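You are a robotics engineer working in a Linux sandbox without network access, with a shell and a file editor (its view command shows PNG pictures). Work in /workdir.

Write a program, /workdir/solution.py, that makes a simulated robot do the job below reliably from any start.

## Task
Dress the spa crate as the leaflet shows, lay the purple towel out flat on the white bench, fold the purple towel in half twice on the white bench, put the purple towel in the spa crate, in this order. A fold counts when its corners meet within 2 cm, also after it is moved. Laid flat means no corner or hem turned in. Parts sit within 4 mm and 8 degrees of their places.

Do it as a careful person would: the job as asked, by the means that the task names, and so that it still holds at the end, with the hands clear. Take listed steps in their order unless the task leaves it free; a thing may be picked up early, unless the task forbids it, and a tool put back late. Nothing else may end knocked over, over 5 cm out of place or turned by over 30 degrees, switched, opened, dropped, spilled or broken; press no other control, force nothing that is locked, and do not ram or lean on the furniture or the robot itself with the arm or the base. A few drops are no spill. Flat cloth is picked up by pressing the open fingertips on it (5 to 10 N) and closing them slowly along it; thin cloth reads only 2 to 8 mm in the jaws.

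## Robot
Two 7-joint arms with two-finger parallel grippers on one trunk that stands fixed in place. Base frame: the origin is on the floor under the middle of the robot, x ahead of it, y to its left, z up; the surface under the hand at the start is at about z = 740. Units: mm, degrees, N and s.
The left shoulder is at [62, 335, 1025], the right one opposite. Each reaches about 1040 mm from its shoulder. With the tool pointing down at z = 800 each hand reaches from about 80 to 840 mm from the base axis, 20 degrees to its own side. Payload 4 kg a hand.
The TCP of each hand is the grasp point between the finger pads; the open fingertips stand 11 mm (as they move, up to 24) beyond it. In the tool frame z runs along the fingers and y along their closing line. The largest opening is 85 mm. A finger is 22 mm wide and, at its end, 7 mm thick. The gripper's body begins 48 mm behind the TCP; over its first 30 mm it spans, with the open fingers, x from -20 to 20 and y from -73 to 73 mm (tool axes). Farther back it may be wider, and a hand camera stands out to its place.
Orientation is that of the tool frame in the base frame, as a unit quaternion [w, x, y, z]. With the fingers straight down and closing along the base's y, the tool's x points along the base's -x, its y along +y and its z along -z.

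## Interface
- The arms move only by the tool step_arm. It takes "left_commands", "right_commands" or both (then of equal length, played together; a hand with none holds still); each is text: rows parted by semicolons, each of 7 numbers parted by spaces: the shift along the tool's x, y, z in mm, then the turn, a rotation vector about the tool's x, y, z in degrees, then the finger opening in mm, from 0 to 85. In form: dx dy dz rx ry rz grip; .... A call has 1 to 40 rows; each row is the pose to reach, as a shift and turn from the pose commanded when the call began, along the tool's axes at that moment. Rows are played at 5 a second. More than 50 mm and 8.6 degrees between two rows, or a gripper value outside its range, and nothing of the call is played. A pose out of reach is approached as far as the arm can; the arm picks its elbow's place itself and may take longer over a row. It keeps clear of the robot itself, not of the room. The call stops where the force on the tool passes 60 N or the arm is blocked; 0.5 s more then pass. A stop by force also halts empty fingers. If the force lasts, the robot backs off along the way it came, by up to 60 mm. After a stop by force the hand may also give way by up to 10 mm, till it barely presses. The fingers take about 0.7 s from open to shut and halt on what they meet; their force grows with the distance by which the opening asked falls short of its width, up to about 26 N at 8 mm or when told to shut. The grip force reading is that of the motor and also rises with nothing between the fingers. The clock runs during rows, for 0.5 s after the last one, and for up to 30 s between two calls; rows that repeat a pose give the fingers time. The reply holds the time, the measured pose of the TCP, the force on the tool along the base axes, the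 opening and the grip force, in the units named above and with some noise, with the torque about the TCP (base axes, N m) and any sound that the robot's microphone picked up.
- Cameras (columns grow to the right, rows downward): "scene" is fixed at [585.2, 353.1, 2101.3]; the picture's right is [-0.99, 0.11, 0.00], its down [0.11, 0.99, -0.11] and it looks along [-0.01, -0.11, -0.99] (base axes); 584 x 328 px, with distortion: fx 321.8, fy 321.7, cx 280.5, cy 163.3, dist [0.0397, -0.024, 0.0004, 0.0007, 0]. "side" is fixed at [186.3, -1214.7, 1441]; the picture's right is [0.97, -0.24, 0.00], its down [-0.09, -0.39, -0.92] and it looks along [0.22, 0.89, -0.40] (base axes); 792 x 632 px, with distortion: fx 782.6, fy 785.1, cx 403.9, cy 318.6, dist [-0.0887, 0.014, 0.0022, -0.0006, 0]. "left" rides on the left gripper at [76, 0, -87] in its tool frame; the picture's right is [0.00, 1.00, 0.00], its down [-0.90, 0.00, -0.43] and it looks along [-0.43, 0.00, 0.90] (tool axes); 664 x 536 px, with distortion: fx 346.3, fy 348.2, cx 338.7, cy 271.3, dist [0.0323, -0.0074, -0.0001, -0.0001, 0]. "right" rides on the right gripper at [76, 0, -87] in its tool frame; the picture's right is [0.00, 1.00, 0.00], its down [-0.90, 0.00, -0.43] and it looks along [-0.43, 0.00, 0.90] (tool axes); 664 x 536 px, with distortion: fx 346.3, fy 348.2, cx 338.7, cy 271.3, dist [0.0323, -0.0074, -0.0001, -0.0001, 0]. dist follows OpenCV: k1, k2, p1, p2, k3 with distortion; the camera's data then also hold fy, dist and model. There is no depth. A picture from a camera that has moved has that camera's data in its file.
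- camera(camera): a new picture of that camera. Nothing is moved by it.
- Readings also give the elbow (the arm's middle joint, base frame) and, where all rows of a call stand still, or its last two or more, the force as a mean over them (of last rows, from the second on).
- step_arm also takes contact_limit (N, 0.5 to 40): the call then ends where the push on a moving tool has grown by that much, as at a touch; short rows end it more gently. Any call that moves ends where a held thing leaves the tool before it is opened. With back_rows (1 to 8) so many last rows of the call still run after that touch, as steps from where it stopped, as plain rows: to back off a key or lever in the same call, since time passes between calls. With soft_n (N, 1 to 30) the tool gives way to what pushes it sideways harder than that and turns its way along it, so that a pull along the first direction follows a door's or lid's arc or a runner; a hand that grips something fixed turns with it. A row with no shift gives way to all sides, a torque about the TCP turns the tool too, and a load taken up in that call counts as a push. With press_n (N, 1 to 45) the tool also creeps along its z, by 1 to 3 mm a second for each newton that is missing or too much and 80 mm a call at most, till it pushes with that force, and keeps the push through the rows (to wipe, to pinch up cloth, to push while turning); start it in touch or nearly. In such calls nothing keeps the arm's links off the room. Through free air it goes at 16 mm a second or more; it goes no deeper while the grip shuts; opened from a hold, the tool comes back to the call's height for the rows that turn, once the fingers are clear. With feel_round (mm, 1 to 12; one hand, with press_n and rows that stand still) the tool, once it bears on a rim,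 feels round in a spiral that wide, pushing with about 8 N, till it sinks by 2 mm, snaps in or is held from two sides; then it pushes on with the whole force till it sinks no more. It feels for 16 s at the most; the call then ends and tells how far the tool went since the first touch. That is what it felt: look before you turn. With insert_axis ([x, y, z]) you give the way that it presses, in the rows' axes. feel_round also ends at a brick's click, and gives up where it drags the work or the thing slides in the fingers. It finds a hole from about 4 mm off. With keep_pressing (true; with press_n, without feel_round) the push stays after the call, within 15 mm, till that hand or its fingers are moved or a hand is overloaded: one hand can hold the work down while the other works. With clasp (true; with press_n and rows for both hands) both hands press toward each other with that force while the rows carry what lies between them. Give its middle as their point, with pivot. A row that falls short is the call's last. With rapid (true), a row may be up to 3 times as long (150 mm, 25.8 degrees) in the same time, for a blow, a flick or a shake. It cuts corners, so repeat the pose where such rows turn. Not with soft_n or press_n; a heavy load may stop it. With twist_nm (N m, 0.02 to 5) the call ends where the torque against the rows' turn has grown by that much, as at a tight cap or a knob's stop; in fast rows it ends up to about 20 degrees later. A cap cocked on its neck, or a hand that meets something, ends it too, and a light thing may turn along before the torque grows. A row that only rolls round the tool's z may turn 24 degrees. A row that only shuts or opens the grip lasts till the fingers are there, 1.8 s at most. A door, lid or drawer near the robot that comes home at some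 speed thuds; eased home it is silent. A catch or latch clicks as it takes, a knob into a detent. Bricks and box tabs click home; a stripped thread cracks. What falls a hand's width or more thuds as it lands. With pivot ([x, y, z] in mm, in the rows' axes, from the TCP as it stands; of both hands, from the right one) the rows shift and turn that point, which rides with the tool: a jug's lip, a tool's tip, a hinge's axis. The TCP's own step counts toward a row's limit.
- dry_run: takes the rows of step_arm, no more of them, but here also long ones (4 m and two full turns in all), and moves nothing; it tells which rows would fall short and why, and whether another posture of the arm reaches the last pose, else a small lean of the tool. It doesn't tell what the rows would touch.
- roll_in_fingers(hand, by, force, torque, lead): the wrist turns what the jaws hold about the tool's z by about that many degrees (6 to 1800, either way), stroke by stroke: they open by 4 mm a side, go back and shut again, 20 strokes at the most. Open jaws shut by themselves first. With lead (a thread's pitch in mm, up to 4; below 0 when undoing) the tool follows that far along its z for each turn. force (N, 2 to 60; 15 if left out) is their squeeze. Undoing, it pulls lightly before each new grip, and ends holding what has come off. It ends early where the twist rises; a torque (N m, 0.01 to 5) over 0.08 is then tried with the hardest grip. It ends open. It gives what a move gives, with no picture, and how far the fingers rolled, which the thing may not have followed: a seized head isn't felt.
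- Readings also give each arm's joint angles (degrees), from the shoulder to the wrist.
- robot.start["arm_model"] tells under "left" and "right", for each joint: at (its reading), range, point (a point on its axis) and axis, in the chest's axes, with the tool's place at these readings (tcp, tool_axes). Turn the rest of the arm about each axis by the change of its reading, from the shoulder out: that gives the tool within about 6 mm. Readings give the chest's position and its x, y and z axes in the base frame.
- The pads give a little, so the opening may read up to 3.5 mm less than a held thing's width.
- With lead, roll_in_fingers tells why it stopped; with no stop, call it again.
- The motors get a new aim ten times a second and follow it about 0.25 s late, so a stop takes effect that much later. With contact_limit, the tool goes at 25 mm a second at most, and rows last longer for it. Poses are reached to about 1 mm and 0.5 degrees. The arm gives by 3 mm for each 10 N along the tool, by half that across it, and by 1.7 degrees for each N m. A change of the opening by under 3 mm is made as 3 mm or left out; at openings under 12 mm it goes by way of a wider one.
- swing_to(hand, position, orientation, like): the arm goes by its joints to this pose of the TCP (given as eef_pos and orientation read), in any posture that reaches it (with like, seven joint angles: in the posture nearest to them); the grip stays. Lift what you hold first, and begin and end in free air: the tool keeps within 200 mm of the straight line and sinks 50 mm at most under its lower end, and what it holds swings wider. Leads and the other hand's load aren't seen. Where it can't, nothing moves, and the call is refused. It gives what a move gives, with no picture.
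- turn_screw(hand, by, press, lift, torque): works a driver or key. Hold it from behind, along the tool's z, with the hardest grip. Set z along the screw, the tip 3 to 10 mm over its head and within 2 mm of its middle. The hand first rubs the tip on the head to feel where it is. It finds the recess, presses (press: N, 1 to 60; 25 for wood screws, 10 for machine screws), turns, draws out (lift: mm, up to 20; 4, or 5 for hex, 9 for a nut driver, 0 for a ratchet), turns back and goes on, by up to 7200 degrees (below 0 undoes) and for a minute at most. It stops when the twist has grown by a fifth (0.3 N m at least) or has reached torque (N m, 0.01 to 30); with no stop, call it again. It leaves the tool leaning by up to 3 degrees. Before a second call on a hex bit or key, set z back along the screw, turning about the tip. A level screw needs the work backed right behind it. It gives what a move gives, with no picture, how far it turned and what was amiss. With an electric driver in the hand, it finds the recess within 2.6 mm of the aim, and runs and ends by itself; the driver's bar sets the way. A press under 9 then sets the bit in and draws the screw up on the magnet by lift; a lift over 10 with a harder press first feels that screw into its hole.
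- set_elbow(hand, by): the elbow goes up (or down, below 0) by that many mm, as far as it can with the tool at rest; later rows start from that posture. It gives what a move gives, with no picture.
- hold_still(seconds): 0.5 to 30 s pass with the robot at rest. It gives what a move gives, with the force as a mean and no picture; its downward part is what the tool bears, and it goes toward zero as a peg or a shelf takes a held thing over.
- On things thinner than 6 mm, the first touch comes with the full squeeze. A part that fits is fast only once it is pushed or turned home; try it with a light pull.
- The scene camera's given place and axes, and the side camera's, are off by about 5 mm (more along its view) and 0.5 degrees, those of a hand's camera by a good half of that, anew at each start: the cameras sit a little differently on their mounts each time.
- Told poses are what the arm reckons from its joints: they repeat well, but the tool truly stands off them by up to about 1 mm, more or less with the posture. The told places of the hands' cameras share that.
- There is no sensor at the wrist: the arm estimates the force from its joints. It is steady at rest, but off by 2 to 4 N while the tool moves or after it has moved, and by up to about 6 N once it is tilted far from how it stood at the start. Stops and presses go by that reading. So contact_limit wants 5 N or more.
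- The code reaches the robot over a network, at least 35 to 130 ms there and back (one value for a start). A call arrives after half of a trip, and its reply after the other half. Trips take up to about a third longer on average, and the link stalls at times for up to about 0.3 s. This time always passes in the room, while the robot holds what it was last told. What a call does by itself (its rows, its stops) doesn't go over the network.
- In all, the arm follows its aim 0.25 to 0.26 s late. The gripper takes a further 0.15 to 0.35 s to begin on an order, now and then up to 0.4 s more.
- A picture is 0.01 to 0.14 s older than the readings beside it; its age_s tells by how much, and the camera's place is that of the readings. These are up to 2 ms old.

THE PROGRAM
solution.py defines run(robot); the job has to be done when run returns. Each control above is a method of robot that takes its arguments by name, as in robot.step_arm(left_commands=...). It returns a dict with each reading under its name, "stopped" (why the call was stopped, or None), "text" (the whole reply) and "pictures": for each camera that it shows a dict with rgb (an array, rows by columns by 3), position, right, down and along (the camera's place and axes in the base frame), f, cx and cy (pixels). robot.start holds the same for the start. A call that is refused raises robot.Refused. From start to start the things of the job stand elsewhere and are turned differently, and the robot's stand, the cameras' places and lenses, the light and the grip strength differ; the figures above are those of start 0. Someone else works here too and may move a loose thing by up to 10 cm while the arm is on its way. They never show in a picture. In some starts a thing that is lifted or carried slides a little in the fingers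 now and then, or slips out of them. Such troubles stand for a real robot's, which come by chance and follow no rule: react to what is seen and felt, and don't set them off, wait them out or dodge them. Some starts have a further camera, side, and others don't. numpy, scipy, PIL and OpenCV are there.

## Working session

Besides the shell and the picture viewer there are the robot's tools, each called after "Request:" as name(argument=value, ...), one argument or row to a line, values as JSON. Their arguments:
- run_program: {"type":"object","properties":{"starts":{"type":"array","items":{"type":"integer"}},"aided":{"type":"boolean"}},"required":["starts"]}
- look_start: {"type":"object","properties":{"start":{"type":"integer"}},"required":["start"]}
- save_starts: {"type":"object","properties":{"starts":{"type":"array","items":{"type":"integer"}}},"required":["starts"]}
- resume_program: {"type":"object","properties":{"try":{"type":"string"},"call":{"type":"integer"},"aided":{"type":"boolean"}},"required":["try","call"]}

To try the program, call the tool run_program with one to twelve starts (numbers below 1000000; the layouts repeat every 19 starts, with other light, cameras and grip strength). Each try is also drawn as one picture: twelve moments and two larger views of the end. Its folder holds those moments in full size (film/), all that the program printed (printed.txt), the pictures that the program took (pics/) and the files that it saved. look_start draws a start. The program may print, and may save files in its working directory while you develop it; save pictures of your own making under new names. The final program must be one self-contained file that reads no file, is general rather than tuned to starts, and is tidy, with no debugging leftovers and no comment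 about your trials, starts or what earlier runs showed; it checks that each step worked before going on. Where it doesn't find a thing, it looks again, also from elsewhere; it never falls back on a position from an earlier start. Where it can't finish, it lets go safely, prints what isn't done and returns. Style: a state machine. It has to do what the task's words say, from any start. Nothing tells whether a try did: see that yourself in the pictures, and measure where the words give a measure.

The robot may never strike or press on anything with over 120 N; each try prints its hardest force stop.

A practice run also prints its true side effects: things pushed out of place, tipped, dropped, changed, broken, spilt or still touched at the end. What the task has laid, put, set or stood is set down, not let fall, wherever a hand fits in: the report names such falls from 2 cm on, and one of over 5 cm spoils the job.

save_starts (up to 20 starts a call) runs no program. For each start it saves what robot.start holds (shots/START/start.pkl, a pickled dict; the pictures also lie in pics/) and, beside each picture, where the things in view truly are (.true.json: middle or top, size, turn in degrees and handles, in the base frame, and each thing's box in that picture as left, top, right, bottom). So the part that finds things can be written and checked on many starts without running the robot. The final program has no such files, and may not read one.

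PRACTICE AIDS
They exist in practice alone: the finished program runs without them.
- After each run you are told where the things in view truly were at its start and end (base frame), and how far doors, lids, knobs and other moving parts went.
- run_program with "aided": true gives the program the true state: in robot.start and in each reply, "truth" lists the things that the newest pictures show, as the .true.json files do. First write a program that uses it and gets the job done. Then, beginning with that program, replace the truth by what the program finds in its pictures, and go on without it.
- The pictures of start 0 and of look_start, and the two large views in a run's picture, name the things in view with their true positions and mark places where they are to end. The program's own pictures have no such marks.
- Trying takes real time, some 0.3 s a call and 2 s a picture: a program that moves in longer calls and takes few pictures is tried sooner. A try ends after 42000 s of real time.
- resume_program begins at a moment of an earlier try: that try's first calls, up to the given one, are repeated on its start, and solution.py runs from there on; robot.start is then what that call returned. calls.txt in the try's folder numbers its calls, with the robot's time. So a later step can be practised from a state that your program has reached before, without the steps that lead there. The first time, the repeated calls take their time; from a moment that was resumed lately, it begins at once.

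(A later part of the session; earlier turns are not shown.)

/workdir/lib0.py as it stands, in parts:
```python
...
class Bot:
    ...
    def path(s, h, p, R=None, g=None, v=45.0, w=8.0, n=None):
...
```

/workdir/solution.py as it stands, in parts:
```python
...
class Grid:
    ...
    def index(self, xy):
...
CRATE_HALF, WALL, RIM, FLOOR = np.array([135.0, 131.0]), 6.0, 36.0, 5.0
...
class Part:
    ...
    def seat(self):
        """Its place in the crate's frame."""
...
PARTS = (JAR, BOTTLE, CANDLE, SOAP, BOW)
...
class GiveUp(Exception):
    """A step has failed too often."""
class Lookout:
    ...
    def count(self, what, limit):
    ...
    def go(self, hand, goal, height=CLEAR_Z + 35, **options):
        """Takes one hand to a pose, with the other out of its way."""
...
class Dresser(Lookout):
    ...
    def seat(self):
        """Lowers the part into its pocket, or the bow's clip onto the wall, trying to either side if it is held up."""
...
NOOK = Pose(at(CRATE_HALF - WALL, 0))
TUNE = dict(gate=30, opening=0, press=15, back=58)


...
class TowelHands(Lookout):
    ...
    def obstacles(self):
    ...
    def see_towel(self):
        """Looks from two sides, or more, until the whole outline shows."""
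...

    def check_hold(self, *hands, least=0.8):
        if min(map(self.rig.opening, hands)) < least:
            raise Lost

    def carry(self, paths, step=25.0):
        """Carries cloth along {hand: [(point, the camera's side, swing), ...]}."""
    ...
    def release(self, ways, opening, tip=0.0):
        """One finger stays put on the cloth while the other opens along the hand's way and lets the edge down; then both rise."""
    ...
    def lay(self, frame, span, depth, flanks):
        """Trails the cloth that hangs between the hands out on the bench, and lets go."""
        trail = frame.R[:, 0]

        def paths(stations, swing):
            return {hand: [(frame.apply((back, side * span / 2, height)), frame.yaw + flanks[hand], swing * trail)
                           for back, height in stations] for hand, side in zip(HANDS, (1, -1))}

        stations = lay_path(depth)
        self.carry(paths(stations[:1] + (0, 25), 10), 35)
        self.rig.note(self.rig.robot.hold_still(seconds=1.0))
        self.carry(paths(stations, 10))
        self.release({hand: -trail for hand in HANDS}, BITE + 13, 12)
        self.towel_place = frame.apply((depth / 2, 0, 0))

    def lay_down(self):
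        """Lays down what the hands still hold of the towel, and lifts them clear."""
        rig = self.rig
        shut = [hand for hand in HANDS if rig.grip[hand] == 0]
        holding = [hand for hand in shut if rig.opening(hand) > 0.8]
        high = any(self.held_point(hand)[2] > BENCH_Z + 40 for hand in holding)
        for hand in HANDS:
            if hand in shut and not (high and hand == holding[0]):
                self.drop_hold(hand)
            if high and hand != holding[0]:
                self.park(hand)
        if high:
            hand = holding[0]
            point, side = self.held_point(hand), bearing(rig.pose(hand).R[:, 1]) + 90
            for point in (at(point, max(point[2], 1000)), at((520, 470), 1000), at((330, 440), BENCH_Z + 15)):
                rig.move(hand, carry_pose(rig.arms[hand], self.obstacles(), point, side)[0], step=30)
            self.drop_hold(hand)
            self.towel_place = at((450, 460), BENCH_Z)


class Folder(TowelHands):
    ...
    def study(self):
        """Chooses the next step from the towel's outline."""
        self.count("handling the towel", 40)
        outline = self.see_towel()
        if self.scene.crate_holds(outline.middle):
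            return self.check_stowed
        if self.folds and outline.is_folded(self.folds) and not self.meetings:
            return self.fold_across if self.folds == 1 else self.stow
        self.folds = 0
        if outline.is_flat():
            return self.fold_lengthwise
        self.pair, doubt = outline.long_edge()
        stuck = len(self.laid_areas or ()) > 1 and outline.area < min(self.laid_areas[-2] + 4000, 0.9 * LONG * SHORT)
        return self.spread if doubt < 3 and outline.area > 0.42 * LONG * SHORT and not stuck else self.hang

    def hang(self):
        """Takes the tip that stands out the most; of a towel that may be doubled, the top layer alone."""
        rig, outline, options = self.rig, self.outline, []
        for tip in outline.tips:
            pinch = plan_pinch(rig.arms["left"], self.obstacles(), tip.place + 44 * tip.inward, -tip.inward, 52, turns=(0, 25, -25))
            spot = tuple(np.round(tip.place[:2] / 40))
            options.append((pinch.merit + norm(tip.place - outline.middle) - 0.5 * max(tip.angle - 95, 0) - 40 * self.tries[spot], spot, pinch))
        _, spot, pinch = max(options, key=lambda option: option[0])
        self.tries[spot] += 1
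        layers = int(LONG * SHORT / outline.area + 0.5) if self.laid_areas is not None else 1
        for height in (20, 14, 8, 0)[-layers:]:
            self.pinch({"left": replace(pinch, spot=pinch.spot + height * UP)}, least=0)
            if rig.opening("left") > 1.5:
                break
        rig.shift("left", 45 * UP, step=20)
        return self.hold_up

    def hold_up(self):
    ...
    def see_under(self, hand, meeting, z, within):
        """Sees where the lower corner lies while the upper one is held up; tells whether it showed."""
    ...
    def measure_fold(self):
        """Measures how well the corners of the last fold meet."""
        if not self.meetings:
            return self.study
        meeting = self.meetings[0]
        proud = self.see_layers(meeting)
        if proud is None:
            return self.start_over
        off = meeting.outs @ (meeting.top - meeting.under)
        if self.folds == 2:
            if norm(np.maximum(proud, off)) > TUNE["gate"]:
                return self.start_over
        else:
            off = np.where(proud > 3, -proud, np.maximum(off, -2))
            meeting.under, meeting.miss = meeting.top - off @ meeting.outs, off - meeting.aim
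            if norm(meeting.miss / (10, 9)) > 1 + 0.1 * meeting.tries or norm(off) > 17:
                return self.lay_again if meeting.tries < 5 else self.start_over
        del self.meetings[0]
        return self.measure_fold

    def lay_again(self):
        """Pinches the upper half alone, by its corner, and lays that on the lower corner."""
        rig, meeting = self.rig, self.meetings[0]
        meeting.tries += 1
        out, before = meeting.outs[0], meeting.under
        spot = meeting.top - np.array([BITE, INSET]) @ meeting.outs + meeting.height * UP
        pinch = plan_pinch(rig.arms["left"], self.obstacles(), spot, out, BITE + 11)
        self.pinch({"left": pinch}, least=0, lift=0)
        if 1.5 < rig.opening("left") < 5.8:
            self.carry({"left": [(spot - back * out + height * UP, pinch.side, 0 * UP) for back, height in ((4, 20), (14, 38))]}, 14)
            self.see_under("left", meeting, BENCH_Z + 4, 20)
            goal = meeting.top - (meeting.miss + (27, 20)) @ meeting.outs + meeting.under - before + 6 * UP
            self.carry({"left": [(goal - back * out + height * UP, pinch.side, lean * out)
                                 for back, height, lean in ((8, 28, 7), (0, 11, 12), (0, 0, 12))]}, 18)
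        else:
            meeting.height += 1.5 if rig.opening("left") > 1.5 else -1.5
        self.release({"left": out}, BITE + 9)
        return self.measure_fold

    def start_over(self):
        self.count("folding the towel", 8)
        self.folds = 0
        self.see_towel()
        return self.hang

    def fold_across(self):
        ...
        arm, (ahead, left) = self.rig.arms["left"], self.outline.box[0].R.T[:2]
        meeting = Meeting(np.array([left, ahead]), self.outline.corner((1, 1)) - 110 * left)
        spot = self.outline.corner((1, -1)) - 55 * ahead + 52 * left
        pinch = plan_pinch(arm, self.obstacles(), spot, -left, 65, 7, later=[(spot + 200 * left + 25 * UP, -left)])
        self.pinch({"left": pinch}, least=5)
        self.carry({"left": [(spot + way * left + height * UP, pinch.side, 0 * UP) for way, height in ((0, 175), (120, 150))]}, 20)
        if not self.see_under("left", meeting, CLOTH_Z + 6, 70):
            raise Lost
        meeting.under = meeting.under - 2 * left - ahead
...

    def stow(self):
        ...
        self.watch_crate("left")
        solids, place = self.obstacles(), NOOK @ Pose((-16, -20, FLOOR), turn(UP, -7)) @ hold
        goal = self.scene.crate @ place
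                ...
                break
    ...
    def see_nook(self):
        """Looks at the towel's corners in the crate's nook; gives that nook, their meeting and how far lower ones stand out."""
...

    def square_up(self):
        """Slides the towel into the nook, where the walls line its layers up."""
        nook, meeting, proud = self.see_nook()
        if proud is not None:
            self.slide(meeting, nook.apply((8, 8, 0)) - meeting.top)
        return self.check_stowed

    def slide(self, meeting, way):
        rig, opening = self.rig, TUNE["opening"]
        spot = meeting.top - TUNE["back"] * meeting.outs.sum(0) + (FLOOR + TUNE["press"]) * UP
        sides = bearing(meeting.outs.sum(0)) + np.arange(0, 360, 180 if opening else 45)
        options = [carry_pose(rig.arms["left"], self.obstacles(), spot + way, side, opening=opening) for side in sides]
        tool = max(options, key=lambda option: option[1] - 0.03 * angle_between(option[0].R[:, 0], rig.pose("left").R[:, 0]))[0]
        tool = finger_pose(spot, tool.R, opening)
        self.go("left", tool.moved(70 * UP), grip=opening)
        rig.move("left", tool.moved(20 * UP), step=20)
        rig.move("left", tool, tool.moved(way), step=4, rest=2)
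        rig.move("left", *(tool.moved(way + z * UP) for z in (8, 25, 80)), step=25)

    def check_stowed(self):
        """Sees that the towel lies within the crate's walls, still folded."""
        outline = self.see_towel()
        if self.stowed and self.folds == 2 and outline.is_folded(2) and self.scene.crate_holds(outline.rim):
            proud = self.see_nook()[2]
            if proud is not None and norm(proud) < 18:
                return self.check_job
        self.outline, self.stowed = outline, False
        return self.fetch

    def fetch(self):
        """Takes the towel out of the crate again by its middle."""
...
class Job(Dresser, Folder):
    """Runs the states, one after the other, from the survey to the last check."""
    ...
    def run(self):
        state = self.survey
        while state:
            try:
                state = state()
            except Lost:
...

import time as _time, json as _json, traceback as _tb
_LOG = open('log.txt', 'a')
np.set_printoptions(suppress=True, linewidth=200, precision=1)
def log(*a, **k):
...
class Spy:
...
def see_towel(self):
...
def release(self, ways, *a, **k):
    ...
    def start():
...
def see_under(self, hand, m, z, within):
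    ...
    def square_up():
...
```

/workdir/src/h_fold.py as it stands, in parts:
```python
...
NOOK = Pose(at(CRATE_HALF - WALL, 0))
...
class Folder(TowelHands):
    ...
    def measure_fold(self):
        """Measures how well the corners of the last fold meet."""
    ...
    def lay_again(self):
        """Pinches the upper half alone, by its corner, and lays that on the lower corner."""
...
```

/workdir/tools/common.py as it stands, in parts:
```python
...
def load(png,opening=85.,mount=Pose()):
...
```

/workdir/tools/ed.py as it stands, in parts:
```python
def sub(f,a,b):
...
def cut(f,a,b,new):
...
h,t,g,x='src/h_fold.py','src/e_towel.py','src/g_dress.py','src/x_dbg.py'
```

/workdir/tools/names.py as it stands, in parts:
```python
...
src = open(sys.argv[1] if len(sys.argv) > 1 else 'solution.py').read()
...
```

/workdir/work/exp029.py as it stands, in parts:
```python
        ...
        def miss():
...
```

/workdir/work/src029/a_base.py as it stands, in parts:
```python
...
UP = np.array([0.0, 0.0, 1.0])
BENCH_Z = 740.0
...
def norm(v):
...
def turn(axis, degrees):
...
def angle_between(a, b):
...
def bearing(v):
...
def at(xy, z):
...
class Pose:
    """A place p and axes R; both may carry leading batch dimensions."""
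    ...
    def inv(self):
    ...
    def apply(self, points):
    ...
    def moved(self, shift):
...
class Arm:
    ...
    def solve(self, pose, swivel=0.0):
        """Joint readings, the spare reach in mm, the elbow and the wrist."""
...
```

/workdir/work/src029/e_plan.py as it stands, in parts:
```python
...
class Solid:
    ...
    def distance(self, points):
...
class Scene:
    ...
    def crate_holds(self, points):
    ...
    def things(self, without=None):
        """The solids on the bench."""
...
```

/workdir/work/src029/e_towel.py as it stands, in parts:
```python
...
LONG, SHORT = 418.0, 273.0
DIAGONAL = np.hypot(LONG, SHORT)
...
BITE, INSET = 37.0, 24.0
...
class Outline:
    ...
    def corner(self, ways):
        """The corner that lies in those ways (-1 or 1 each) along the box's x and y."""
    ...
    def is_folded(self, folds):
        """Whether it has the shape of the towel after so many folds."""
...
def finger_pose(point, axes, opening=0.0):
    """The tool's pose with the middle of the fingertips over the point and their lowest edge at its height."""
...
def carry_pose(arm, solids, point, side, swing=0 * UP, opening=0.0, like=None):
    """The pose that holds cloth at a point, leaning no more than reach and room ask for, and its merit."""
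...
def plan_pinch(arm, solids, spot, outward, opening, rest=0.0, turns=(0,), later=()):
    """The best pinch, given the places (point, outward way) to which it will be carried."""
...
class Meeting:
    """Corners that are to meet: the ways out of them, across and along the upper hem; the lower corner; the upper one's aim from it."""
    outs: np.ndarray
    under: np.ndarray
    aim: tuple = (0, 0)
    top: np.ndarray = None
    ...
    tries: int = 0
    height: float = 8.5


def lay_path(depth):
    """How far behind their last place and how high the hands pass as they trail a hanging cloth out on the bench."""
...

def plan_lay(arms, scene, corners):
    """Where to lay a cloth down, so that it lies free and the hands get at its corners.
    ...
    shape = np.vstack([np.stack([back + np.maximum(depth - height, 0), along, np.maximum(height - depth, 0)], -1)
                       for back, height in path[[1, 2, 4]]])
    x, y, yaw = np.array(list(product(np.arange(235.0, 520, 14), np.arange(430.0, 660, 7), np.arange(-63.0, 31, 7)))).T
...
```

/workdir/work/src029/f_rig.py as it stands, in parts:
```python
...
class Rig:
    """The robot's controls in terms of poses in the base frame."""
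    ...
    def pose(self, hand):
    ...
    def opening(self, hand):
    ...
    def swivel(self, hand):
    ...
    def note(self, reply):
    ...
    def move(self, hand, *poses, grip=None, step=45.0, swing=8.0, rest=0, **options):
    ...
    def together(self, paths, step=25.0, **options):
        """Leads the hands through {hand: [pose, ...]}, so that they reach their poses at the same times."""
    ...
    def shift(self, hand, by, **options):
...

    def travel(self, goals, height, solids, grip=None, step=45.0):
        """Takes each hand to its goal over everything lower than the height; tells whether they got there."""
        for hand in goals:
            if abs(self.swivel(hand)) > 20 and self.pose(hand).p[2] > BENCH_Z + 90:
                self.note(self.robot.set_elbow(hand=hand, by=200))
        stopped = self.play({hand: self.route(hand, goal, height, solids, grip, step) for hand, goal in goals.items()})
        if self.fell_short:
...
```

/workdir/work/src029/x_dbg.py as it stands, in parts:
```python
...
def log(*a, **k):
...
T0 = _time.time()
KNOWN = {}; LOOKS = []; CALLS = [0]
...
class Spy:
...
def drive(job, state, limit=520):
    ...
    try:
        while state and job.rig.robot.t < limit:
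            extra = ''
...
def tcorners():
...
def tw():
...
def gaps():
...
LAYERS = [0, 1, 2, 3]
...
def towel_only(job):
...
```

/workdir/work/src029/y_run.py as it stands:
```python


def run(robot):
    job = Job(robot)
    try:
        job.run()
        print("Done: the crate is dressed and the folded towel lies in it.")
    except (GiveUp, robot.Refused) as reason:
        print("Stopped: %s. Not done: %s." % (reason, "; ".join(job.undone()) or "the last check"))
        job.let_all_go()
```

```bash
cd /workdir; for s in 205 206 207 210 211 213; do echo == $s; grep -E "NOOK|CHECK" runs/031_start$s/log.txt | cut -c1-170; done; grep -n "def crate_holds" -A6 src/e_plan.py; grep -n "class Lookout" -A125 src/g_dress.py | cut -d- -f2- | cut -c1-190
```

```text
== 205
  NOOK laid max 23 -18,-40,9 -23,-44,14 -24,-27,17 -14,-48,24 mid [-100. -117.   19.] crate [539.0, 124.0] 170.0
  NOOK d=0 max 13 -19,-3,8 -24,-8,19 -28,-3,13 -15,3,45 mid [-88. -81.  21.] crate [539.0, 124.0] 170.0
  NOOK d=10 max 26 -19,-3,8 -24,-8,20 -28,-3,13 -14,16,43 mid [-80. -75.  22.] crate [539.0, 124.0] 170.0
  CHECK True [125. 153.   0.]
  NOOK d=20 max 30 -15,-3,11 -21,-6,23 -25,-3,16 -7,20,40 mid [-74. -71.  22.] crate [539.0, 124.0] 170.0
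  NOOK d=30 max 33 -10,-4,12 -16,-8,22 -19,-3,16 3,20,30 mid [-69. -68.  23.] crate [539.0, 124.0] 170.0
  CHECK True [141. 158.   0.]
== 206
  NOOK laid max 23 -27,-55,8 -31,-38,9 -20,-33,10 -19,-48,27 mid [-106. -121.   17.] crate [513.0, 131.0] 161.0
  NOOK d=0 max 19 -18,-13,11 -25,-8,8 -14,-3,8 -7,-3,36 mid [-89. -84.  19.] crate [513.0, 130.0] 161.0
  NOOK d=10 max 27 -17,-11,11 -25,-8,8 -14,-3,8 -3,8,39 mid [-79. -78.  20.] crate [513.0, 130.0] 161.0
  CHECK True [131. 144.   0.]
  NOOK d=20 max 30 -13,-11,15 -20,-7,11 -10,-3,11 5,9,39 mid [-70. -73.  21.] crate [513.0, 130.0] 161.0
  NOOK d=30 max 31 -5,-10,18 -13,-7,14 -3,-3,14 14,9,37 mid [-62. -71.  22.] crate [510.0, 129.0] 162.0
  CHECK True [147. 156.   0.]
== 207
  NOOK laid max 22 -22,-38,14 -29,-24,12 -20,-45,35 -34,-37,36 mid [ -96. -126.   18.] crate [594.0, 72.0] 89.0
  NOOK d=0 max 29 -10,-18,8 -19,-4,14 -9,-31,22 -16,-26,26 mid [ -86. -112.   17.] crate [594.0, 72.0] 89.0
  NOOK d=10 max 29 -10,-18,8 -19,-4,14 -9,-31,22 -15,-26,26 mid [ -86. -112.   17.] crate [594.0, 72.0] 89.0
  CHECK True [122. 122.   0.]
  NOOK d=20 max 29 -10,-18,8 -19,-4,14 -9,-31,22 -15,-26,26 mid [ -86. -112.   17.] crate [594.0, 72.0] 89.0
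  NOOK d=30 max 30 -9,-17,8 -19,-3,14 -8,-31,22 -15,-25,26 mid [ -86. -112.   17.] crate [594.0, 72.0] 89.0
  CHECK True [121. 122.   0.]
== 210
  NOOK laid max 20 -23,-41,8 -36,-40,14 -36,-26,15 -22,-40,26 mid [ -97. -127.   17.] crate [499.0, 94.0] 95.0
  NOOK d=0 max 18 -7,-5,8 -20,-9,14 -22,-3,10 -4,-3,32 mid [-77. -92.  19.] crate [499.0, 94.0] 95.0
  NOOK d=10 max 19 -6,-4,8 -18,-8,13 -21,-3,10 -2,-4,31 mid [-72. -86.  19.] crate [499.0, 94.0] 95.0
  CHECK True [125. 136.   0.]
  NOOK d=20 max 17 -5,-3,8 -17,-8,13 -19,-3,10 -2,-4,30 mid [-70. -83.  20.] crate [499.0, 94.0] 95.0
  NOOK d=30 max 16 -5,-4,8 -17,-9,13 -19,-4,10 -3,-5,28 mid [-69. -81.  20.] crate [498.0, 94.0] 95.0
  CHECK True [127. 140.   0.]
== 211
  NOOK laid max 41 -57,-43,8 -23,-65,18 -34,-47,8 -23,-50,35 mid [-110. -128.   20.] crate [527.0, 111.0] -108.0
  NOOK d=0 max 37 -47,-2,8 -12,-12,18 -23,-3,8 -15,-2,36 mid [-91. -89.  20.] crate [527.0, 111.0] -108.0
  NOOK d=10 max 37 -47,-2,7 -11,-9,19 -23,-3,9 -15,-2,36 mid [-86. -84.  21.] crate [527.0, 111.0] -108.0
  CHECK True [120. 138.   0.]
  NOOK d=20 max 38 -47,-2,7 -10,-9,19 -22,-2,10 -14,-3,35 mid [-82. -81.  21.] crate [527.0, 111.0] -108.0
  NOOK d=30 max 39 -47,-2,7 -9,-9,18 -21,-2,9 -13,-2,35 mid [-81. -81.  22.] crate [527.0, 111.0] -108.0
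  CHECK True [119. 139.   0.]
== 213
  NOOK laid max 23 -15,-21,8 -17,-30,20 -24,-43,30 -22,-40,36 mid [ -84. -129.   19.] crate [499.0, 68.0] -88.0
  NOOK d=0 max 13 -3,-5,8 -3,-4,14 -9,-16,23 -2,-15,29 mid [ -73. -102.   18.] crate [499.0, 68.0] -88.0
  NOOK d=10 max 13 -2,-5,8 -3,-4,14 -9,-16,23 -2,-14,29 mid [ -72. -102.   18.] crate [499.0, 68.0] -88.0
  CHECK True [126. 129.   0.]
  NOOK d=20 max 13 -2,-5,8 -3,-3,14 -8,-15,23 -2,-14,29 mid [-71. -99.  19.] crate [499.0, 68.0] -88.0
  NOOK d=30 max 13 -2,-5,8 -3,-3,14 -8,-15,23 -2,-14,28 mid [-71. -99.  19.] crate [499.0, 68.0] -88.0
  CHECK True [125. 128.   0.]
54:    def crate_holds(self, points):
55-        return (np.abs(self.crate.inv().apply(points)[..., :2]) < CRATE_HALF).all()
56-
57-    def surfaces(self, place):
58-        """The heights over the bench on which a part may rest there."""
59-        return (FLOOR, POCKET_FLOOR, INSERT_TOP) if self.crate_holds(place) else (0, BOARD_TOP)
60-
9:class Lookout:
    """Keeps the scene up to date with the hands' cameras."""

    def __init__(self, robot):
        self.rig, self.scene, self.tries, self.part = Rig(robot), Scene(), Counter(), None

    def count(self, what, limit):
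        self.tries[what] += 1
        if self.tries[what] > limit:
            raise GiveUp("%s failed %d times" % (what, limit))

    def park(self, *hands):
        goals = {hand: PARKS[hand] for hand in hands if not self.rig.is_at(hand, PARKS[hand])}
        if goals:
            self.rig.travel(goals, 1000, self.scene.solids())

    def go(self, hand, goal, height=CLEAR_Z + 35, **options):
        """Takes one hand to a pose, with the other out of its way."""
        self.park(*set(HANDS) - {hand})
        return self.rig.travel({hand: goal}, height, self.scene.solids(), **options)

    def view(self, hand, target, distance, slant, unlike=(), rolled=False, grip=85):
        goal = plan_view(self.rig.arms[hand], self.scene, target, distance, slant, self.rig.pose(hand),
                         [] if rolled else [view.pose.p for view in unlike], [view.tool for view in unlike] * rolled)
        self.go(hand, goal, grip=grip)
        return self.rig.look(hand)

    def barred(self, view):
        """The pixels where no part is to be sought: off the bench, on the leaflet's drawings, on the crate's label."""
        barred = view.hidden | ~view.cover(box_corners((198, -400, BENCH_Z), (978, 780, BENCH_Z + 70)))
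        barred |= view.cover(self.scene.leaflet.apply(on_leaflet([(-215, 15), (215, 15), (215, 300), (-215, 300)])))
        return barred

    def covers(self, view, held=()):
        """The pixels where the crate may be hidden."""
        solids = [solid for part in PARTS if self.scene.place_of(part) for solid in part_solids(part, self.scene.place_of(part))]
        towel = ndimage.binary_dilation(ndimage.binary_opening(view.mask("purple"), iterations=2), iterations=6)
        return np.any([view.hidden, towel] + [view.cover(solid.corners(), 2) for solid in [*solids, *held]], axis=0)

    def find_crate(self, views):
        crate, score = locate(views, CRATE_MARKS, np.arange(0.0, 360, 4))
        if score > 1.4:
            self.scene.crate = crate
        return score > 1.4

    def follow_crate(self, view, held=()):
        """Fits the crate to a view, where it stood or else wherever it now shows; tells whether it fits."""
        known = self.scene.crate
        for anew in (False, True):
            if not anew or self.find_crate([view, self.rig.look("scene")]):
                crate, _, agreed, shown = fit_crate([view], self.scene.crate, covers=[self.covers(view, held)])
                if agreed > max(45, 0.7 * shown):
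                    self.scene.crate = crate
                    return True
        self.scene.crate = known
        return False

    def crate_has_moved(self, view, held=()):
        crate, _, agreed, shown = fit_crate([view], self.scene.crate, covers=[self.covers(view, held)])
        return shown > 70 and (agreed < 0.4 * shown or agreed > 0.75 * shown and norm(crate.p - self.scene.crate.p) > 7)

    def watch_crate(self, hand, held=lambda: (), grip=85):
        """Looks at the whole crate until its edges fit; gives that view."""
        views = []
        for _ in range(5):
            views.append(self.view(hand, self.scene.crate.p, 370, 10, views[-2:], rolled=True, grip=grip))
            if self.follow_crate(views[-1], held()):
                return views[-1]
        raise GiveUp("the crate's edges don't show")

    def calibrate(self, hand):
        """Finds how the hand's camera sits on its mount, from three views of the crate with the wrist rolled."""
        views = []
        for _ in range(8):
            views = views[-2:] + [self.view(hand, self.scene.crate.p, 400, 16, views[-2:], rolled=True)]
            self.find_crate(views[-1:])
            crate, mount, agreed, shown = fit_crate(views, self.scene.crate, calibrate=True)
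            if len(views) == 3 and agreed > max(200, 0.75 * shown):
                self.scene.crate, self.rig.mount[hand] = crate, mount
                for view in views:
                    view.pose = view.told @ mount
                return views
        raise GiveUp("the crate's edges don't show")

    def find_parts(self, views):
        """Notes the loose parts that the views show; gives the doubt about each that two of them show."""
        barred, doubts = [self.barred(view) for view in views], {}
        for part in (part for part in PARTS if part not in self.scene.seated):
            patches = [patch for patch in map(Patch.find, views, [part] * len(views), barred) if patch]
            patches.sort(key=lambda patch: -patch.area * (1.2 - patch.cut.mean()))
            patches = [patch for patch in patches if norm(patch.place - patches[0].place) < 90][:3]
            if len(patches) > 1 or patches and part not in self.scene.loose:
                pose, doubt = pose_part(part, patches, self.scene.surfaces)
                if len(patches) > 1:
                    doubts[part] = doubt
                if doubt < (5 if part is self.part else 1) or part not in self.scene.loose:
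                    self.scene.loose[part] = pose
        return doubts

    def find_fixtures(self, views):
        """Notes the leaflet, the board and the towel's heap, to keep clear of them."""
        scene, grid = self.scene, Grid((200, -400), (980, 780), 5.0)
        scene.leaflet = locate(views, LEAFLET_MARKS, np.arange(-135.0, -44, 3))[0]
        scene.board = locate(views, BOARD_MARKS, np.arange(-180.0, 0, 3))[0]
        heap = np.sum([grid.draw(view, view.mask("purple"), BENCH_Z + 20) for view in views], 0) > 0.6
        if heap.any():
            middle, size, angle = cv2.minAreaRect(grid.xy[largest(heap)].astype(np.float32))
            scene.towel = Solid(Pose(at(middle, BENCH_Z), turn(UP, angle)), (size[0] / 2, size[1] / 2, 25))


# ---------------------------------------------------------------- the job: dressing the crate

class Dresser(Lookout):
    """The states that dress the crate. Each state gives the next."""

    loaded = False

    def survey(self):
        rig = self.rig
        rig.play({hand: rig.track(hand, [rig.pose(hand).at_height(max(rig.pose(hand).p[2], 1100))], 85) for hand in HANDS})
        self.park(*HANDS)
        for hand in HANDS:
            rig.swing(hand, PARKS[hand])
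        views = [rig.look(camera) for camera in ("scene", *HANDS)]
        self.find_fixtures(views)
        while not self.find_crate(views):
```

```bash
cd /workdir; cp -r src work/src031; sed -n 1,52p src/e_plan.py | cut -c1-170 | grep -v "^$" | sed -n 1,50p; sed -n 74,82p src/e_plan.py; ls work/*.py | tr '\n' ' '; ls shots | tr '\n' ' '; cat tools/ed.py; head -30 work/t9.py | cut -c1-200; head -30 src/a_base.py
```

```text
# ---------------------------------------------------------------- what stands where
CLEAR_Z = BENCH_Z + 130
class Solid:
    """A box, or a cylinder about its z."""
    def __init__(self, pose, half, round_=False):
        self.pose, self.half, self.round = pose, np.asarray(half, float), round_
    @staticmethod
    def span(frame, low, high):
        return Solid(frame @ Pose(np.add(low, high) / 2), np.subtract(high, low) / 2)
    def distance(self, points):
        local = np.abs((points - self.pose.p) @ self.pose.R)
        if self.round:
            local = np.stack([np.hypot(local[..., 0], local[..., 1]), local[..., 2]], -1)
        over = local - self.half[-local.shape[-1]:]
        return norm(np.maximum(over, 0)) + np.minimum(over.max(-1), 0)
    def corners(self):
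        return self.pose.apply(box_corners(-self.half, self.half))
BENCH = Solid.span(Pose(), (198, -400, 0), (978, 780, BENCH_Z))
SURROUNDINGS = [Solid.span(Pose(), (980, -2000, 0), (2000, 2000, 3000)),
                Solid.span(Pose(), (-1000, 790, 0), (2000, 2000, 3000)),
                Solid.span(Pose(), (-1000, -2000, 0), (2000, -590, 1150)),
                Solid.span(Pose(), (-200, -430, 0), (150, 430, 1500))]
def part_solids(part, pose):
    if part is BOW:
        return [Solid.span(pose, (-39, -12, -19), (39, 14, 32)), Solid.span(pose, (-8, -5, -35), (8, 8, 0))]
    if part is BOTTLE:
        return [Solid(pose @ Pose((0, 0, -10)), (20, 20, 45), True), Solid(pose, (13, 13, 55), True)]
    return [Solid(pose, part.half, part.round)]
class Scene:
    """What has been found so far."""
    def __init__(self):
        self.crate = self.board = self.leaflet = self.towel = None
        self.loose, self.seated = {}, {}
    def place_of(self, part):
        return self.crate @ self.seated[part] if part in self.seated else self.loose.get(part)
            solids += [Solid.span(self.crate, *span) for span in spans]
        for part in PARTS:
            if part is not without and self.place_of(part):
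                solids += part_solids(part, self.place_of(part))
        return solids

    def solids(self, without=None):
        return [BENCH, *SURROUNDINGS, *self.things(without)]

work/b1.py work/b2.py work/b3.py work/c1.py work/c2.py work/c3.py work/cv.py work/exp025.py work/exp026.py work/exp028.py work/exp029.py work/f1.py work/f2.py work/l1.py work/l2.py work/l3.py work/m1.py work/m2.py work/m3.py work/m4.py work/m5.py work/m6.py work/m7.py work/mk.py work/pk.py work/s1.py work/s2.py work/s3.py work/s4.py work/s5.py work/s6.py work/s7.py work/st1.py work/st2.py work/st3.py work/st4.py work/st5.py work/state.py work/t1.py work/t10.py work/t11.py work/t12.py work/t13.py work/t14.py work/t15.py work/t16.py work/t17.py work/t18.py work/t2.py work/t3.py work/t4.py work/t5.py work/t6.py work/t7.py work/t8.py work/t9.py work/u1.py work/u2.py work/u3.py work/v1.py work/v2.py work/v3.py work/v4.py 0 1 10 11 12 13 14 15 16 17 18 19 2 20 21 22 23 24 25 26 27 28 29 3 30 31 32 33 34 35 36 37 4 5 6 7 8 9 def sub(f,a,b):
    s=open(f).read(); assert s.count(a)==1,(f,a,s.count(a)); open(f,'w').write(s.replace(a,b))
def cut(f,a,b,new):
    s=open(f).read(); i=s.index(a); j=s.index(b,i); open(f,'w').write(s[:i]+new+s[j:])
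h,t,g,x='src/h_fold.py','src/e_towel.py','src/g_dress.py','src/x_dbg.py'
exec(open('/workdir/solution.py').read())
import pickle,json,glob,time
class R: pass
for s in range(19):
    r=R(); r.start=pickle.load(open('shots/%d/start.pkl'%s,'rb')); job=Job(r); sc=job.scene
    T={}
    for f in glob.glob('shots/%d/pics/*.true.json'%s):
        d=json.load(open(f)); d=d if isinstance(d,list) else d.get('things',d)
        for t in d:
            if 'centre' in t: T[t['name']]=t
    c=T['spa crate']; sc.crate=Pose(at(c['centre'],740),turn(UP,c['yaw'])); sc.seated={p:p.seat() for p in PARTS}
    l=T.get('spa crate leaflet')
    if l: sc.leaflet=Pose(at(l['centre'],740),turn(UP,l['yaw']))
    arm=job.rig.arms['left']; solids=job.obstacles(); hold=Pose((-50,-64,0),turn(UP,90)); start=Pose((585,640,740),turn(UP,0))@hold; depth=152; out=[]
    for yaw,gap in product(NOOKS,(16,36)):
        goal=sc.crate@Pose(NOOKS[yaw]+FLOOR*UP,turn(UP,yaw))@Pose((-gap,-20,0),turn(UP,-7))@hold
        later=[(goal.apply(p),goal.R[:,0]) for p in ((0,0,15),(-depth,0,depth+170))]
        out.append(plan_pinch(arm,solids,start.p,start.R[:,0],77,18,later=later).merit)
    m=[]
    for yaw in NOOKS:
        p=(sc.crate@Pose(NOOKS[yaw],turn(UP,yaw))).apply((-48,-48,20)); m.append(max(carry_pose(arm,solids,p,side)[1] for side in range(0,360,45)))
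    print(s,c['centre'][:2],c['yaw'],bool(l),np.round(out),np.round(m))
from collections import Counter
from dataclasses import dataclass, replace
from functools import cached_property
from itertools import combinations, product

import cv2
import numpy as np
from scipy import ndimage
from scipy.spatial.transform import Rotation

HANDS = ("left", "right")
UP = np.array([0.0, 0.0, 1.0])
BENCH_Z = 740.0


# ---------------------------------------------------------------- geometry

def unit(v):
    v = np.asarray(v, float)
    return v / np.maximum(np.linalg.norm(v, axis=-1, keepdims=True), 1e-9)


def norm(v):
    return np.linalg.norm(v, axis=-1)


def turn(axis, degrees):
    return from_rotvec(unit(axis) * np.asarray(degrees, float)[..., None])
```

```bash
cd /workdir; cat > work/e32.py <<'E'
exec(open('tools/ed.py').read())
f='src/f_rig.py'
sub(f,'''    def travel(self, goals, height, solids, grip=None, step=45.0):
        """Takes each hand to its goal over everything lower than the height; tells whether they got there."""
        for hand in goals:
            if abs(self.swivel(hand)) > 20 and self.pose(hand).p[2] > BENCH_Z + 90:
                self.note(self.robot.set_elbow(hand=hand, by=200))
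''','''    def raise_elbows(self, *hands):
        for hand in hands:
            if abs(self.swivel(hand)) > 20 and self.pose(hand).p[2] > BENCH_Z + 90:
                self.note(self.robot.set_elbow(hand=hand, by=200))

    def travel(self, goals, height, solids, grip=None, step=45.0):
        """Takes each hand to its goal over everything lower than the height; tells whether they got there."""
        self.raise_elbows(*goals)
''')
sub(t,'''                       for back, height in path[[1, 2, 4]]])''','''                       for back, height in (path[1], *np.linspace(path[2], path[3], 4), path[4])])''')
sub(t,'''    """Corners that are to meet: the ways out of them, across and along the upper hem; the lower corner; the upper one's aim from it."""
''','''    """Corners that are to meet: the ways out of them, across and along the upper hem; the lower corner; the upper one's aim from it.

    `height` is where the fingers get the upper layer alone, and `flap` how far beyond them its corner comes to lie."""
''')
sub(t,'''    height: float = 8.5
''','''    height: float = 8.5
    flap: tuple = (27, 20)
    relaid: bool = False
''')
sub(h,'''TUNE = dict(gate=30, opening=0, press=15, back=58)
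''','''EMPTY = 1.2
PATIENCE = 36000.0
''')
sub(h,'def check_hold(self, *hands, least=0.8):','def check_hold(self, *hands, least=EMPTY):')
sub(h,'if rig.opening(hand) > 0.8]','if rig.opening(hand) >= EMPTY]')
sub(h,'''        self.rig.note(self.rig.robot.hold_still(seconds=1.0))
''','''        self.rig.raise_elbows("left")
        self.rig.note(self.rig.robot.hold_still(seconds=1.0))
''')
sub(h,'''            if rig.opening("left") > 1.5:
                break
        rig.shift("left", 45 * UP, step=20)
        return self.hold_up
''','''            if rig.opening("left") > 2:
                rig.shift("left", 45 * UP, step=20)
                return self.hold_up
        raise Lost
''')
sub(h,'''            if norm(np.maximum(proud, off)) > TUNE["gate"]:
''','''            if norm((np.maximum(proud, 0) + np.maximum(off, 0)) / (20, 14)) > 1 + 0.04 * self.tries["folding the towel"]:
''')
cut(h,'''        meeting.tries += 1
        out, before''','''    def start_over''','''        meeting.tries += 1
        meeting.flap = meeting.flap + 0.6 * meeting.relaid * meeting.miss.clip(-15, 15)
        out, before = meeting.outs[0], meeting.under
        spot = meeting.top - np.array([BITE, INSET]) @ meeting.outs + meeting.height * UP
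        pinch = plan_pinch(rig.arms["left"], self.obstacles(), spot, out, BITE + 11)
        self.pinch({"left": pinch}, least=0, lift=0)
        thin, single = rig.opening("left") < 1.5, rig.opening("left") < 5.8
        meeting.height += -1.5 if thin else 0 if single else 1.5
        meeting.relaid = not thin and (single or meeting.miss[0] < -6)
        if meeting.relaid:
            self.carry({"left": [(spot - back * out + height * UP, pinch.side, 0 * UP) for back, height in ((4, 20), (14, 38))]}, 14)
            self.see_under("left", meeting, BENCH_Z + 4, 20 + max(meeting.miss[0], 0))
            goal = meeting.top - (meeting.miss + meeting.flap) @ meeting.outs + meeting.under - before + 6 * UP
            self.carry({"left": [(goal - back * out + height * UP, pinch.side, lean * out)
                                 for back, height, lean in ((8, 28, 7), (0, 11, 12), (0, 0, 12))]}, 18)
        self.release({"left": out}, BITE + 9)
        return self.measure_fold

''')
sub(h,'self.count("folding the towel", 8)','self.count("folding the towel", 10)')
sub(h,'self.count("handling the towel", 40)','self.count("handling the towel", 70)')
sub(h,'''        meeting = Meeting(np.array([left, ahead]), self.outline.corner((1, 1)) - 110 * left)
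''','''        far = self.outline.corner((1, 1))
        drag = np.clip(far[1] - 700, 0, 60)
        meeting = Meeting(np.array([left, ahead]), far - (110 + drag) * left)
''')
sub(h,'later=[(spot + 200 * left + 25 * UP, -left)])','later=[(spot + (200 - drag) * left + 25 * UP, -left)])')
sub(h,'''        self.carry({"left": [(spot + way * left + height * UP, pinch.side, 0 * UP) for way, height in ((0, 175), (120, 150))]}, 20)
''','''        self.carry({"left": [(spot + way * left + height * UP, pinch.side, 0 * UP)
                             for way, height in ((0, 175), (-drag, 175), (120 - drag, 150))]}, 20)
''')
sub(h,'NOOK @ Pose((-16, -20, FLOOR), turn(UP, -7)) @ hold','NOOK @ Pose((-14, -13, FLOOR), turn(UP, -7)) @ hold')
cut(h,'''    def square_up(self):''','''    def fetch(self):''','''    def square_up(self):
        """Presses on the towel and slides it into the nook, where the walls line its layers up."""
        nook, meeting, proud = self.see_nook()
        if proud is None:
            return self.check_stowed
        rig, way, out = self.rig, nook.apply((-2, -2, 0)) - meeting.top, meeting.outs.sum(0)
        spot = meeting.top - 80 * out + (FLOOR + 14) * UP
        options = [carry_pose(rig.arms["left"], self.obstacles(), spot + way, bearing(out) + side, opening=36) for side in (0, 180)]
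        tool = max(options, key=lambda option: option[1] - 0.03 * angle_between(option[0].R[:, 0], rig.pose("left").R[:, 0]))[0]
        tool = finger_pose(spot, tool.R, 36)
        if self.go("left", tool.moved(70 * UP), grip=36):
            rig.move("left", tool.moved(20 * UP), step=20)
            rig.move("left", tool, tool.moved(way), step=4, rest=2)
            rig.move("left", *(tool.moved(way + z * UP) for z in (8, 25, 80)), step=25)
        return self.check_stowed

    def check_stowed(self):
        """Sees that the towel lies within the crate's walls, still folded, with its corners together."""
        outline = self.see_towel()
        if self.stowed and self.folds == 2 and outline.is_folded(2) and self.scene.crate_holds(outline.rim, 15):
            nook, meeting, proud = self.see_nook()
            if proud is not None and norm(np.maximum(proud, meeting.outs @ (meeting.top - nook.p) + 4).clip(0)) < 18:
                return self.check_job
        self.outline, self.stowed = outline, False
        return self.fetch

''')
sub('src/e_plan.py','''    def crate_holds(self, points):
        return (np.abs(self.crate.inv().apply(points)[..., :2]) < CRATE_HALF).all()''','''    def crate_holds(self, points, margin=0):
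        return (np.abs(self.crate.inv().apply(points)[..., :2]) < CRATE_HALF + margin).all()''')
sub(h,'''        state = self.survey
        while state:
            try:
''','''        state, deadline = self.survey, time.monotonic() + PATIENCE
        while state:
            if time.monotonic() > deadline:
                raise GiveUp("the time is up")
            try:
''')
sub('src/a_base.py','from collections import Counter\n','import time\nfrom collections import Counter\n')
E
python work/e32.py && grep -n "CRATE_HALF =" src/*.py; ./build.sh src/y_run.py; python tools/names.py | grep -v unused
cat > work/t19.py <<'E'
exec(open('/workdir/solution.py').read())
import pickle,json,glob,time
class R: pass
new_plan=plan_lay
old={}; src=open('work/src031/e_towel.py').read(); exec(src[src.index('def plan_lay'):].replace('def plan_lay','def old_plan'))
for s in range(19):
    r=R(); r.start=pickle.load(open('shots/%d/start.pkl'%s,'rb')); job=Job(r); sc=job.scene
    T={}
    for f in glob.glob('shots/%d/pics/*.true.json'%s):
        d=json.load(open(f)); d=d if isinstance(d,list) else d.get('things',d)
        for t in d:
            if 'centre' in t: T[t['name']]=t
    c=T['spa crate']; sc.crate=Pose(at(c['centre'],740),turn(UP,c['yaw'])); sc.seated={p:p.seat() for p in PARTS}
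    l=T.get('spa crate leaflet')
    if l: sc.leaflet=Pose(at(l['centre'],740),turn(UP,l['yaw']))
    out=[]
    for span in (445,480,0):
        depth=LONG*SHORT/DIAGONAL if span else SHORT-BITE
        cs=np.array([(-25, -span / 2 - 20), (depth, -100), (depth, 100), (-25, span / 2 + 20)]) if span else np.array([(-BITE, -LONG / 2), (depth, -LONG / 2), (depth, LONG / 2), (-BITE, LONG / 2)])
        for plan in (old_plan,new_plan):
            f=plan(job.rig.arms,sc,cs); P=lay_path(depth); P=np.vstack([np.linspace(P[2],P[3],8),P[4]])
            pts=f.apply([(b,-(span or 370)/2,hh) for b,hh in P]); room=min(x.distance(pts).min() for x in sc.things())
            wx=min((job.rig.arms['right'].solve(carry_pose(job.rig.arms['right'],job.obstacles(),p,f.yaw+90,10*f.R[:,0],45*(p[2]<775))[0])[3][0]) for p in pts)
            out.append('%3d,%3d,%3d r%3d w%3d'%(f.p[0],f.p[1],f.yaw,room,wx))
    print('%2d'%s,' | '.join(out))
E
time python work/t19.py
```

```text
 0 263,521,  0 r 60 w233 | 263,521,  0 r 60 w233 | 263,500,  0 r 27 w222 | 263,500,  0 r 27 w222 | 487,563,-13 r 35 w361 | 487,570,-13 r 42 w357
 1 333,493, -7 r 48 w248 | 319,514,  0 r 73 w261 | 319,479, -7 r 23 w230 | 347,521,-13 r 57 w232 | 333,528, -7 r118 w249 | 333,528, -7 r118 w249
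 2 333,500, -7 r 57 w248 | 305,521,  0 r 66 w247 | 305,500,  0 r 54 w247 | 305,500,  0 r 54 w247 | 305,535,  0 r 94 w247 | 291,535,  0 r102 w233
 3 291,444, -7 r146 w235 | 291,444, -7 r146 w235 | 319,430,  0 r106 w261 | 319,430,  0 r106 w261 | 333,479,  0 r126 w275 | 333,479,  0 r126 w275
 4 291,444, -7 r 43 w235 | 333,493, -7 r 66 w248 | 319,479, -7 r 39 w232 | 361,514,-13 r 67 w246 | 319,465,  0 r 80 w261 | 319,465,  0 r 80 w261
 5 305,437,  0 r  0 w214 | 319,514,  0 r 68 w261 | 333,465, -7 r  0 w204 | 305,507,  0 r 47 w247 | 347,514,  0 r103 w289 | 347,514,  0 r103 w289
 6 291,444, -7 r 94 w235 | 291,444, -7 r 94 w235 | 319,437,  0 r 53 w261 | 319,479, -7 r 76 w232 | 333,479,  0 r 90 w275 | 333,479,  0 r 90 w275
 7 347,500, -7 r  1 w216 | 277,521,  0 r 37 w219 | 319,493,  0 r  0 w218 | 291,507,  0 r  9 w233 | 347,514,  0 r 60 w289 | 347,514,  0 r 60 w289
 8 333,493, -7 r 38 w248 | 319,514,  0 r 70 w261 | 319,479, -7 r  9 w236 | 305,507,  0 r 46 w247 | 347,514,  0 r107 w289 | 347,514,  0 r107 w289
 9 333,437,  0 r  9 w275 | 333,493, -7 r 56 w248 | 333,437,  0 r -1 w211 | 361,521,-13 r 58 w246 | 347,514,  0 r113 w289 | 347,514,  0 r113 w289
10 319,451,  0 r 97 w261 | 319,430, -7 r100 w234 | 291,430, -7 r118 w232 | 305,430, -7 r108 w218 | 305,479, -7 r151 w224 | 305,479, -7 r151 w224
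11 333,493, -7 r 35 w248 | 291,521,  0 r 69 w233 | 347,500, -7 r 26 w260 | 277,500,  0 r 56 w219 | 417,535, -7 r 93 w330 | 417,535, -7 r 93 w330
12 305,521,  0 r 50 w247 | 291,521,  0 r 58 w233 | 291,500,  0 r 45 w233 | 263,500,  0 r 61 w233 | 473,556,-21 r 70 w315 | 361,521,  0 r 41 w303
13 305,521,  0 r  3 w201 | 263,521,  0 r 15 w231 | 361,521,-13 r  0 w211 | 235,514,  7 r 10 w227 | 361,535, -7 r 49 w274 | 347,535, -7 r 46 w260
14 333,479,  0 r 75 w275 | 347,507, -7 r 88 w262 | 319,500,  0 r 85 w261 | 319,500,  0 r 85 w261 | 319,542,  0 r122 w261 | 319,542,  0 r122 w261
15 403,535,-13 r 12 w219 | 263,521,  0 r 44 w233 | 403,514,-13 r  0 w226 | 249,500,  0 r 50 w219 | 417,535, -7 r 61 w330 | 403,528, -7 r 52 w316
16 403,535,-13 r -6 w217 | 249,521,  0 r 50 w219 | 431,535,-21 r  0 w206 | 249,507,  0 r 50 w219 | 375,535,  0 r 44 w289 | 501,556,-21 r 71 w343
17 319,451,  0 r 71 w261 | 291,444, -7 r106 w235 | 319,430,  0 r 68 w261 | 319,444,  0 r 68 w261 | 333,479,  0 r102 w275 | 333,479,  0 r102 w275
18 319,500, -7 r 82 w234 | 333,493, -7 r 72 w248 | 291,500,  0 r 82 w233 | 291,500,  0 r 82 w233 | 277,528,  0 r138 w219 | 277,528,  0 r138 w219
real	3m14.128s
user	2m59.683s
sys	0m14.251s
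```

```bash
cd /workdir; cp exp.py work/exp031.py; python - <<'E'
exec(open('tools/ed.py').read())
sub(x,"while state and job.rig.robot.t < limit:","while state and _time.time() - T0 < limit:")
E
cat > exp.py <<'E'
_raise = Rig.raise_elbows
def raise_elbows(self, *hands):
    import sys
    who = sys._getframe(1).f_code.co_name
    if who == 'lay': log('    swivel', self.swivel('left'), self.swivel('right'), self.reading['left_elbow'])
    _raise(self, *hands)
    if who == 'lay' and abs(self.swivel('left')) > 20: log('    still', self.swivel('left'))
Rig.raise_elbows = raise_elbows
def run(robot):
    job = Job(Spy(robot)); rig = job.rig
    job.count = lambda *a: None; job.tries["folding the towel"] = 12
    def nook_log(word):
        c = KNOWN['spa crate']; C = Pose(at(c['centre'], 740), turn(UP, c['yaw'])) @ NOOK; k = C.inv().apply(tcorners()[LAYERS])
        log('  NOOK', word, 'max %.0f' % max(norm((a - b)[:2]) for a in k for b in k), *['%.0f,%.0f,%.0f' % tuple(v) for v in k], 'crate', c['centre'][:2], c['yaw'])
    see_nook = job.see_nook
    def logged():
        r = see_nook(); nook_log('seen'); return r
    job.see_nook = logged
    start = towel_only(job)
    def accepted():
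        log('ACCEPTED'); job.outline = job.see_towel(); job.stowed = False
        return job.fetch if _time.time() - T0 < 3900 else None
    def begin():
        state = start(); job.check_job = accepted; return state
    study = job.study
    def limited():
        state = study()
        return None if _time.time() - T0 > 3500 and state.__name__ in ('hang', 'spread') else state
    limited.__name__ = 'study'; job.study = limited
    over = job.start_over
    def start_over(): return over() if _time.time() - T0 < 3500 else None
    job.start_over = start_over
    drive(job, begin, 4700); log('END t=%.0f real=%.0f' % (job.rig.robot.t, _time.time() - T0), tw(), gaps())
E
./build.sh src/x_dbg.py exp.py; python tools/names.py | grep -v unused; python3 -c "
print([(s,s%19) for s in range(214,240)])"
```

```text
[(214, 5), (215, 6), (216, 7), (217, 8), (218, 9), (219, 10), (220, 11), (221, 12), (222, 13), (223, 14), (224, 15), (225, 16), (226, 17), (227, 18), (228, 0), (229, 1), (230, 2), (231, 3), (232, 4), (233, 5), (234, 6), (235, 7), (236, 8), (237, 9), (238, 10), (239, 11)]
```

```bash
cd /workdir; cat > work/mock.py <<'E'
exec(''.join(open('src/'+f).read() for f in 'a_base.py b_view.py c_crate.py d_parts.py e_plan.py e_towel.py f_rig.py g_dress.py h_fold.py y_run.py'.split()))
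import pickle
print(type(CRATE_HALF))
class R: pass
r=R(); r.start=pickle.load(open('shots/0/start.pkl','rb')); job=Job(r); sc=job.scene
sc.crate=Pose((520,110,740),turn(UP,160)); sc.seated={p:p.seat() for p in PARTS}
rig=job.rig; rig.play=lambda rows,**k: None; rig.look=lambda c: None; job.go=lambda *a,**k: True
job.watch_crate=lambda *a: None
def layers(m,floor=0): m.top=m.under-m.outs.sum(0)*10; return np.array([12.,5.])
job.see_layers=layers; job.folds=2
print(job.square_up().__name__)
class O:
    rim=np.array([[520,110,740.]]); 
    def is_folded(s,n): return True
job.see_towel=lambda: O(); job.stowed=True
print(job.check_stowed().__name__)
job.folds=1; m=Meeting(np.eye(3)[:2],np.array([600,400,740.]),(-1,1)); job.meetings=[m]
print(job.measure_fold().__name__, m.miss)
job.pinch=lambda *a,**k: None; job.carry=lambda *a,**k: None; job.see_under=lambda *a: True; job.release=lambda *a: None
rig.reading['left_opening']=6.5
for _ in range(2): job.lay_again(); print(m.flap,m.height,m.relaid)
job.folds=2; print(job.measure_fold().__name__)
E
python work/mock.py
```

```text
<class 'numpy.ndarray'>
check_stowed
check_job
lay_again [-11.  -6.]
[27. 20.] 10.0 True
[20.4 16.4] 11.5 True
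measure_fold
```

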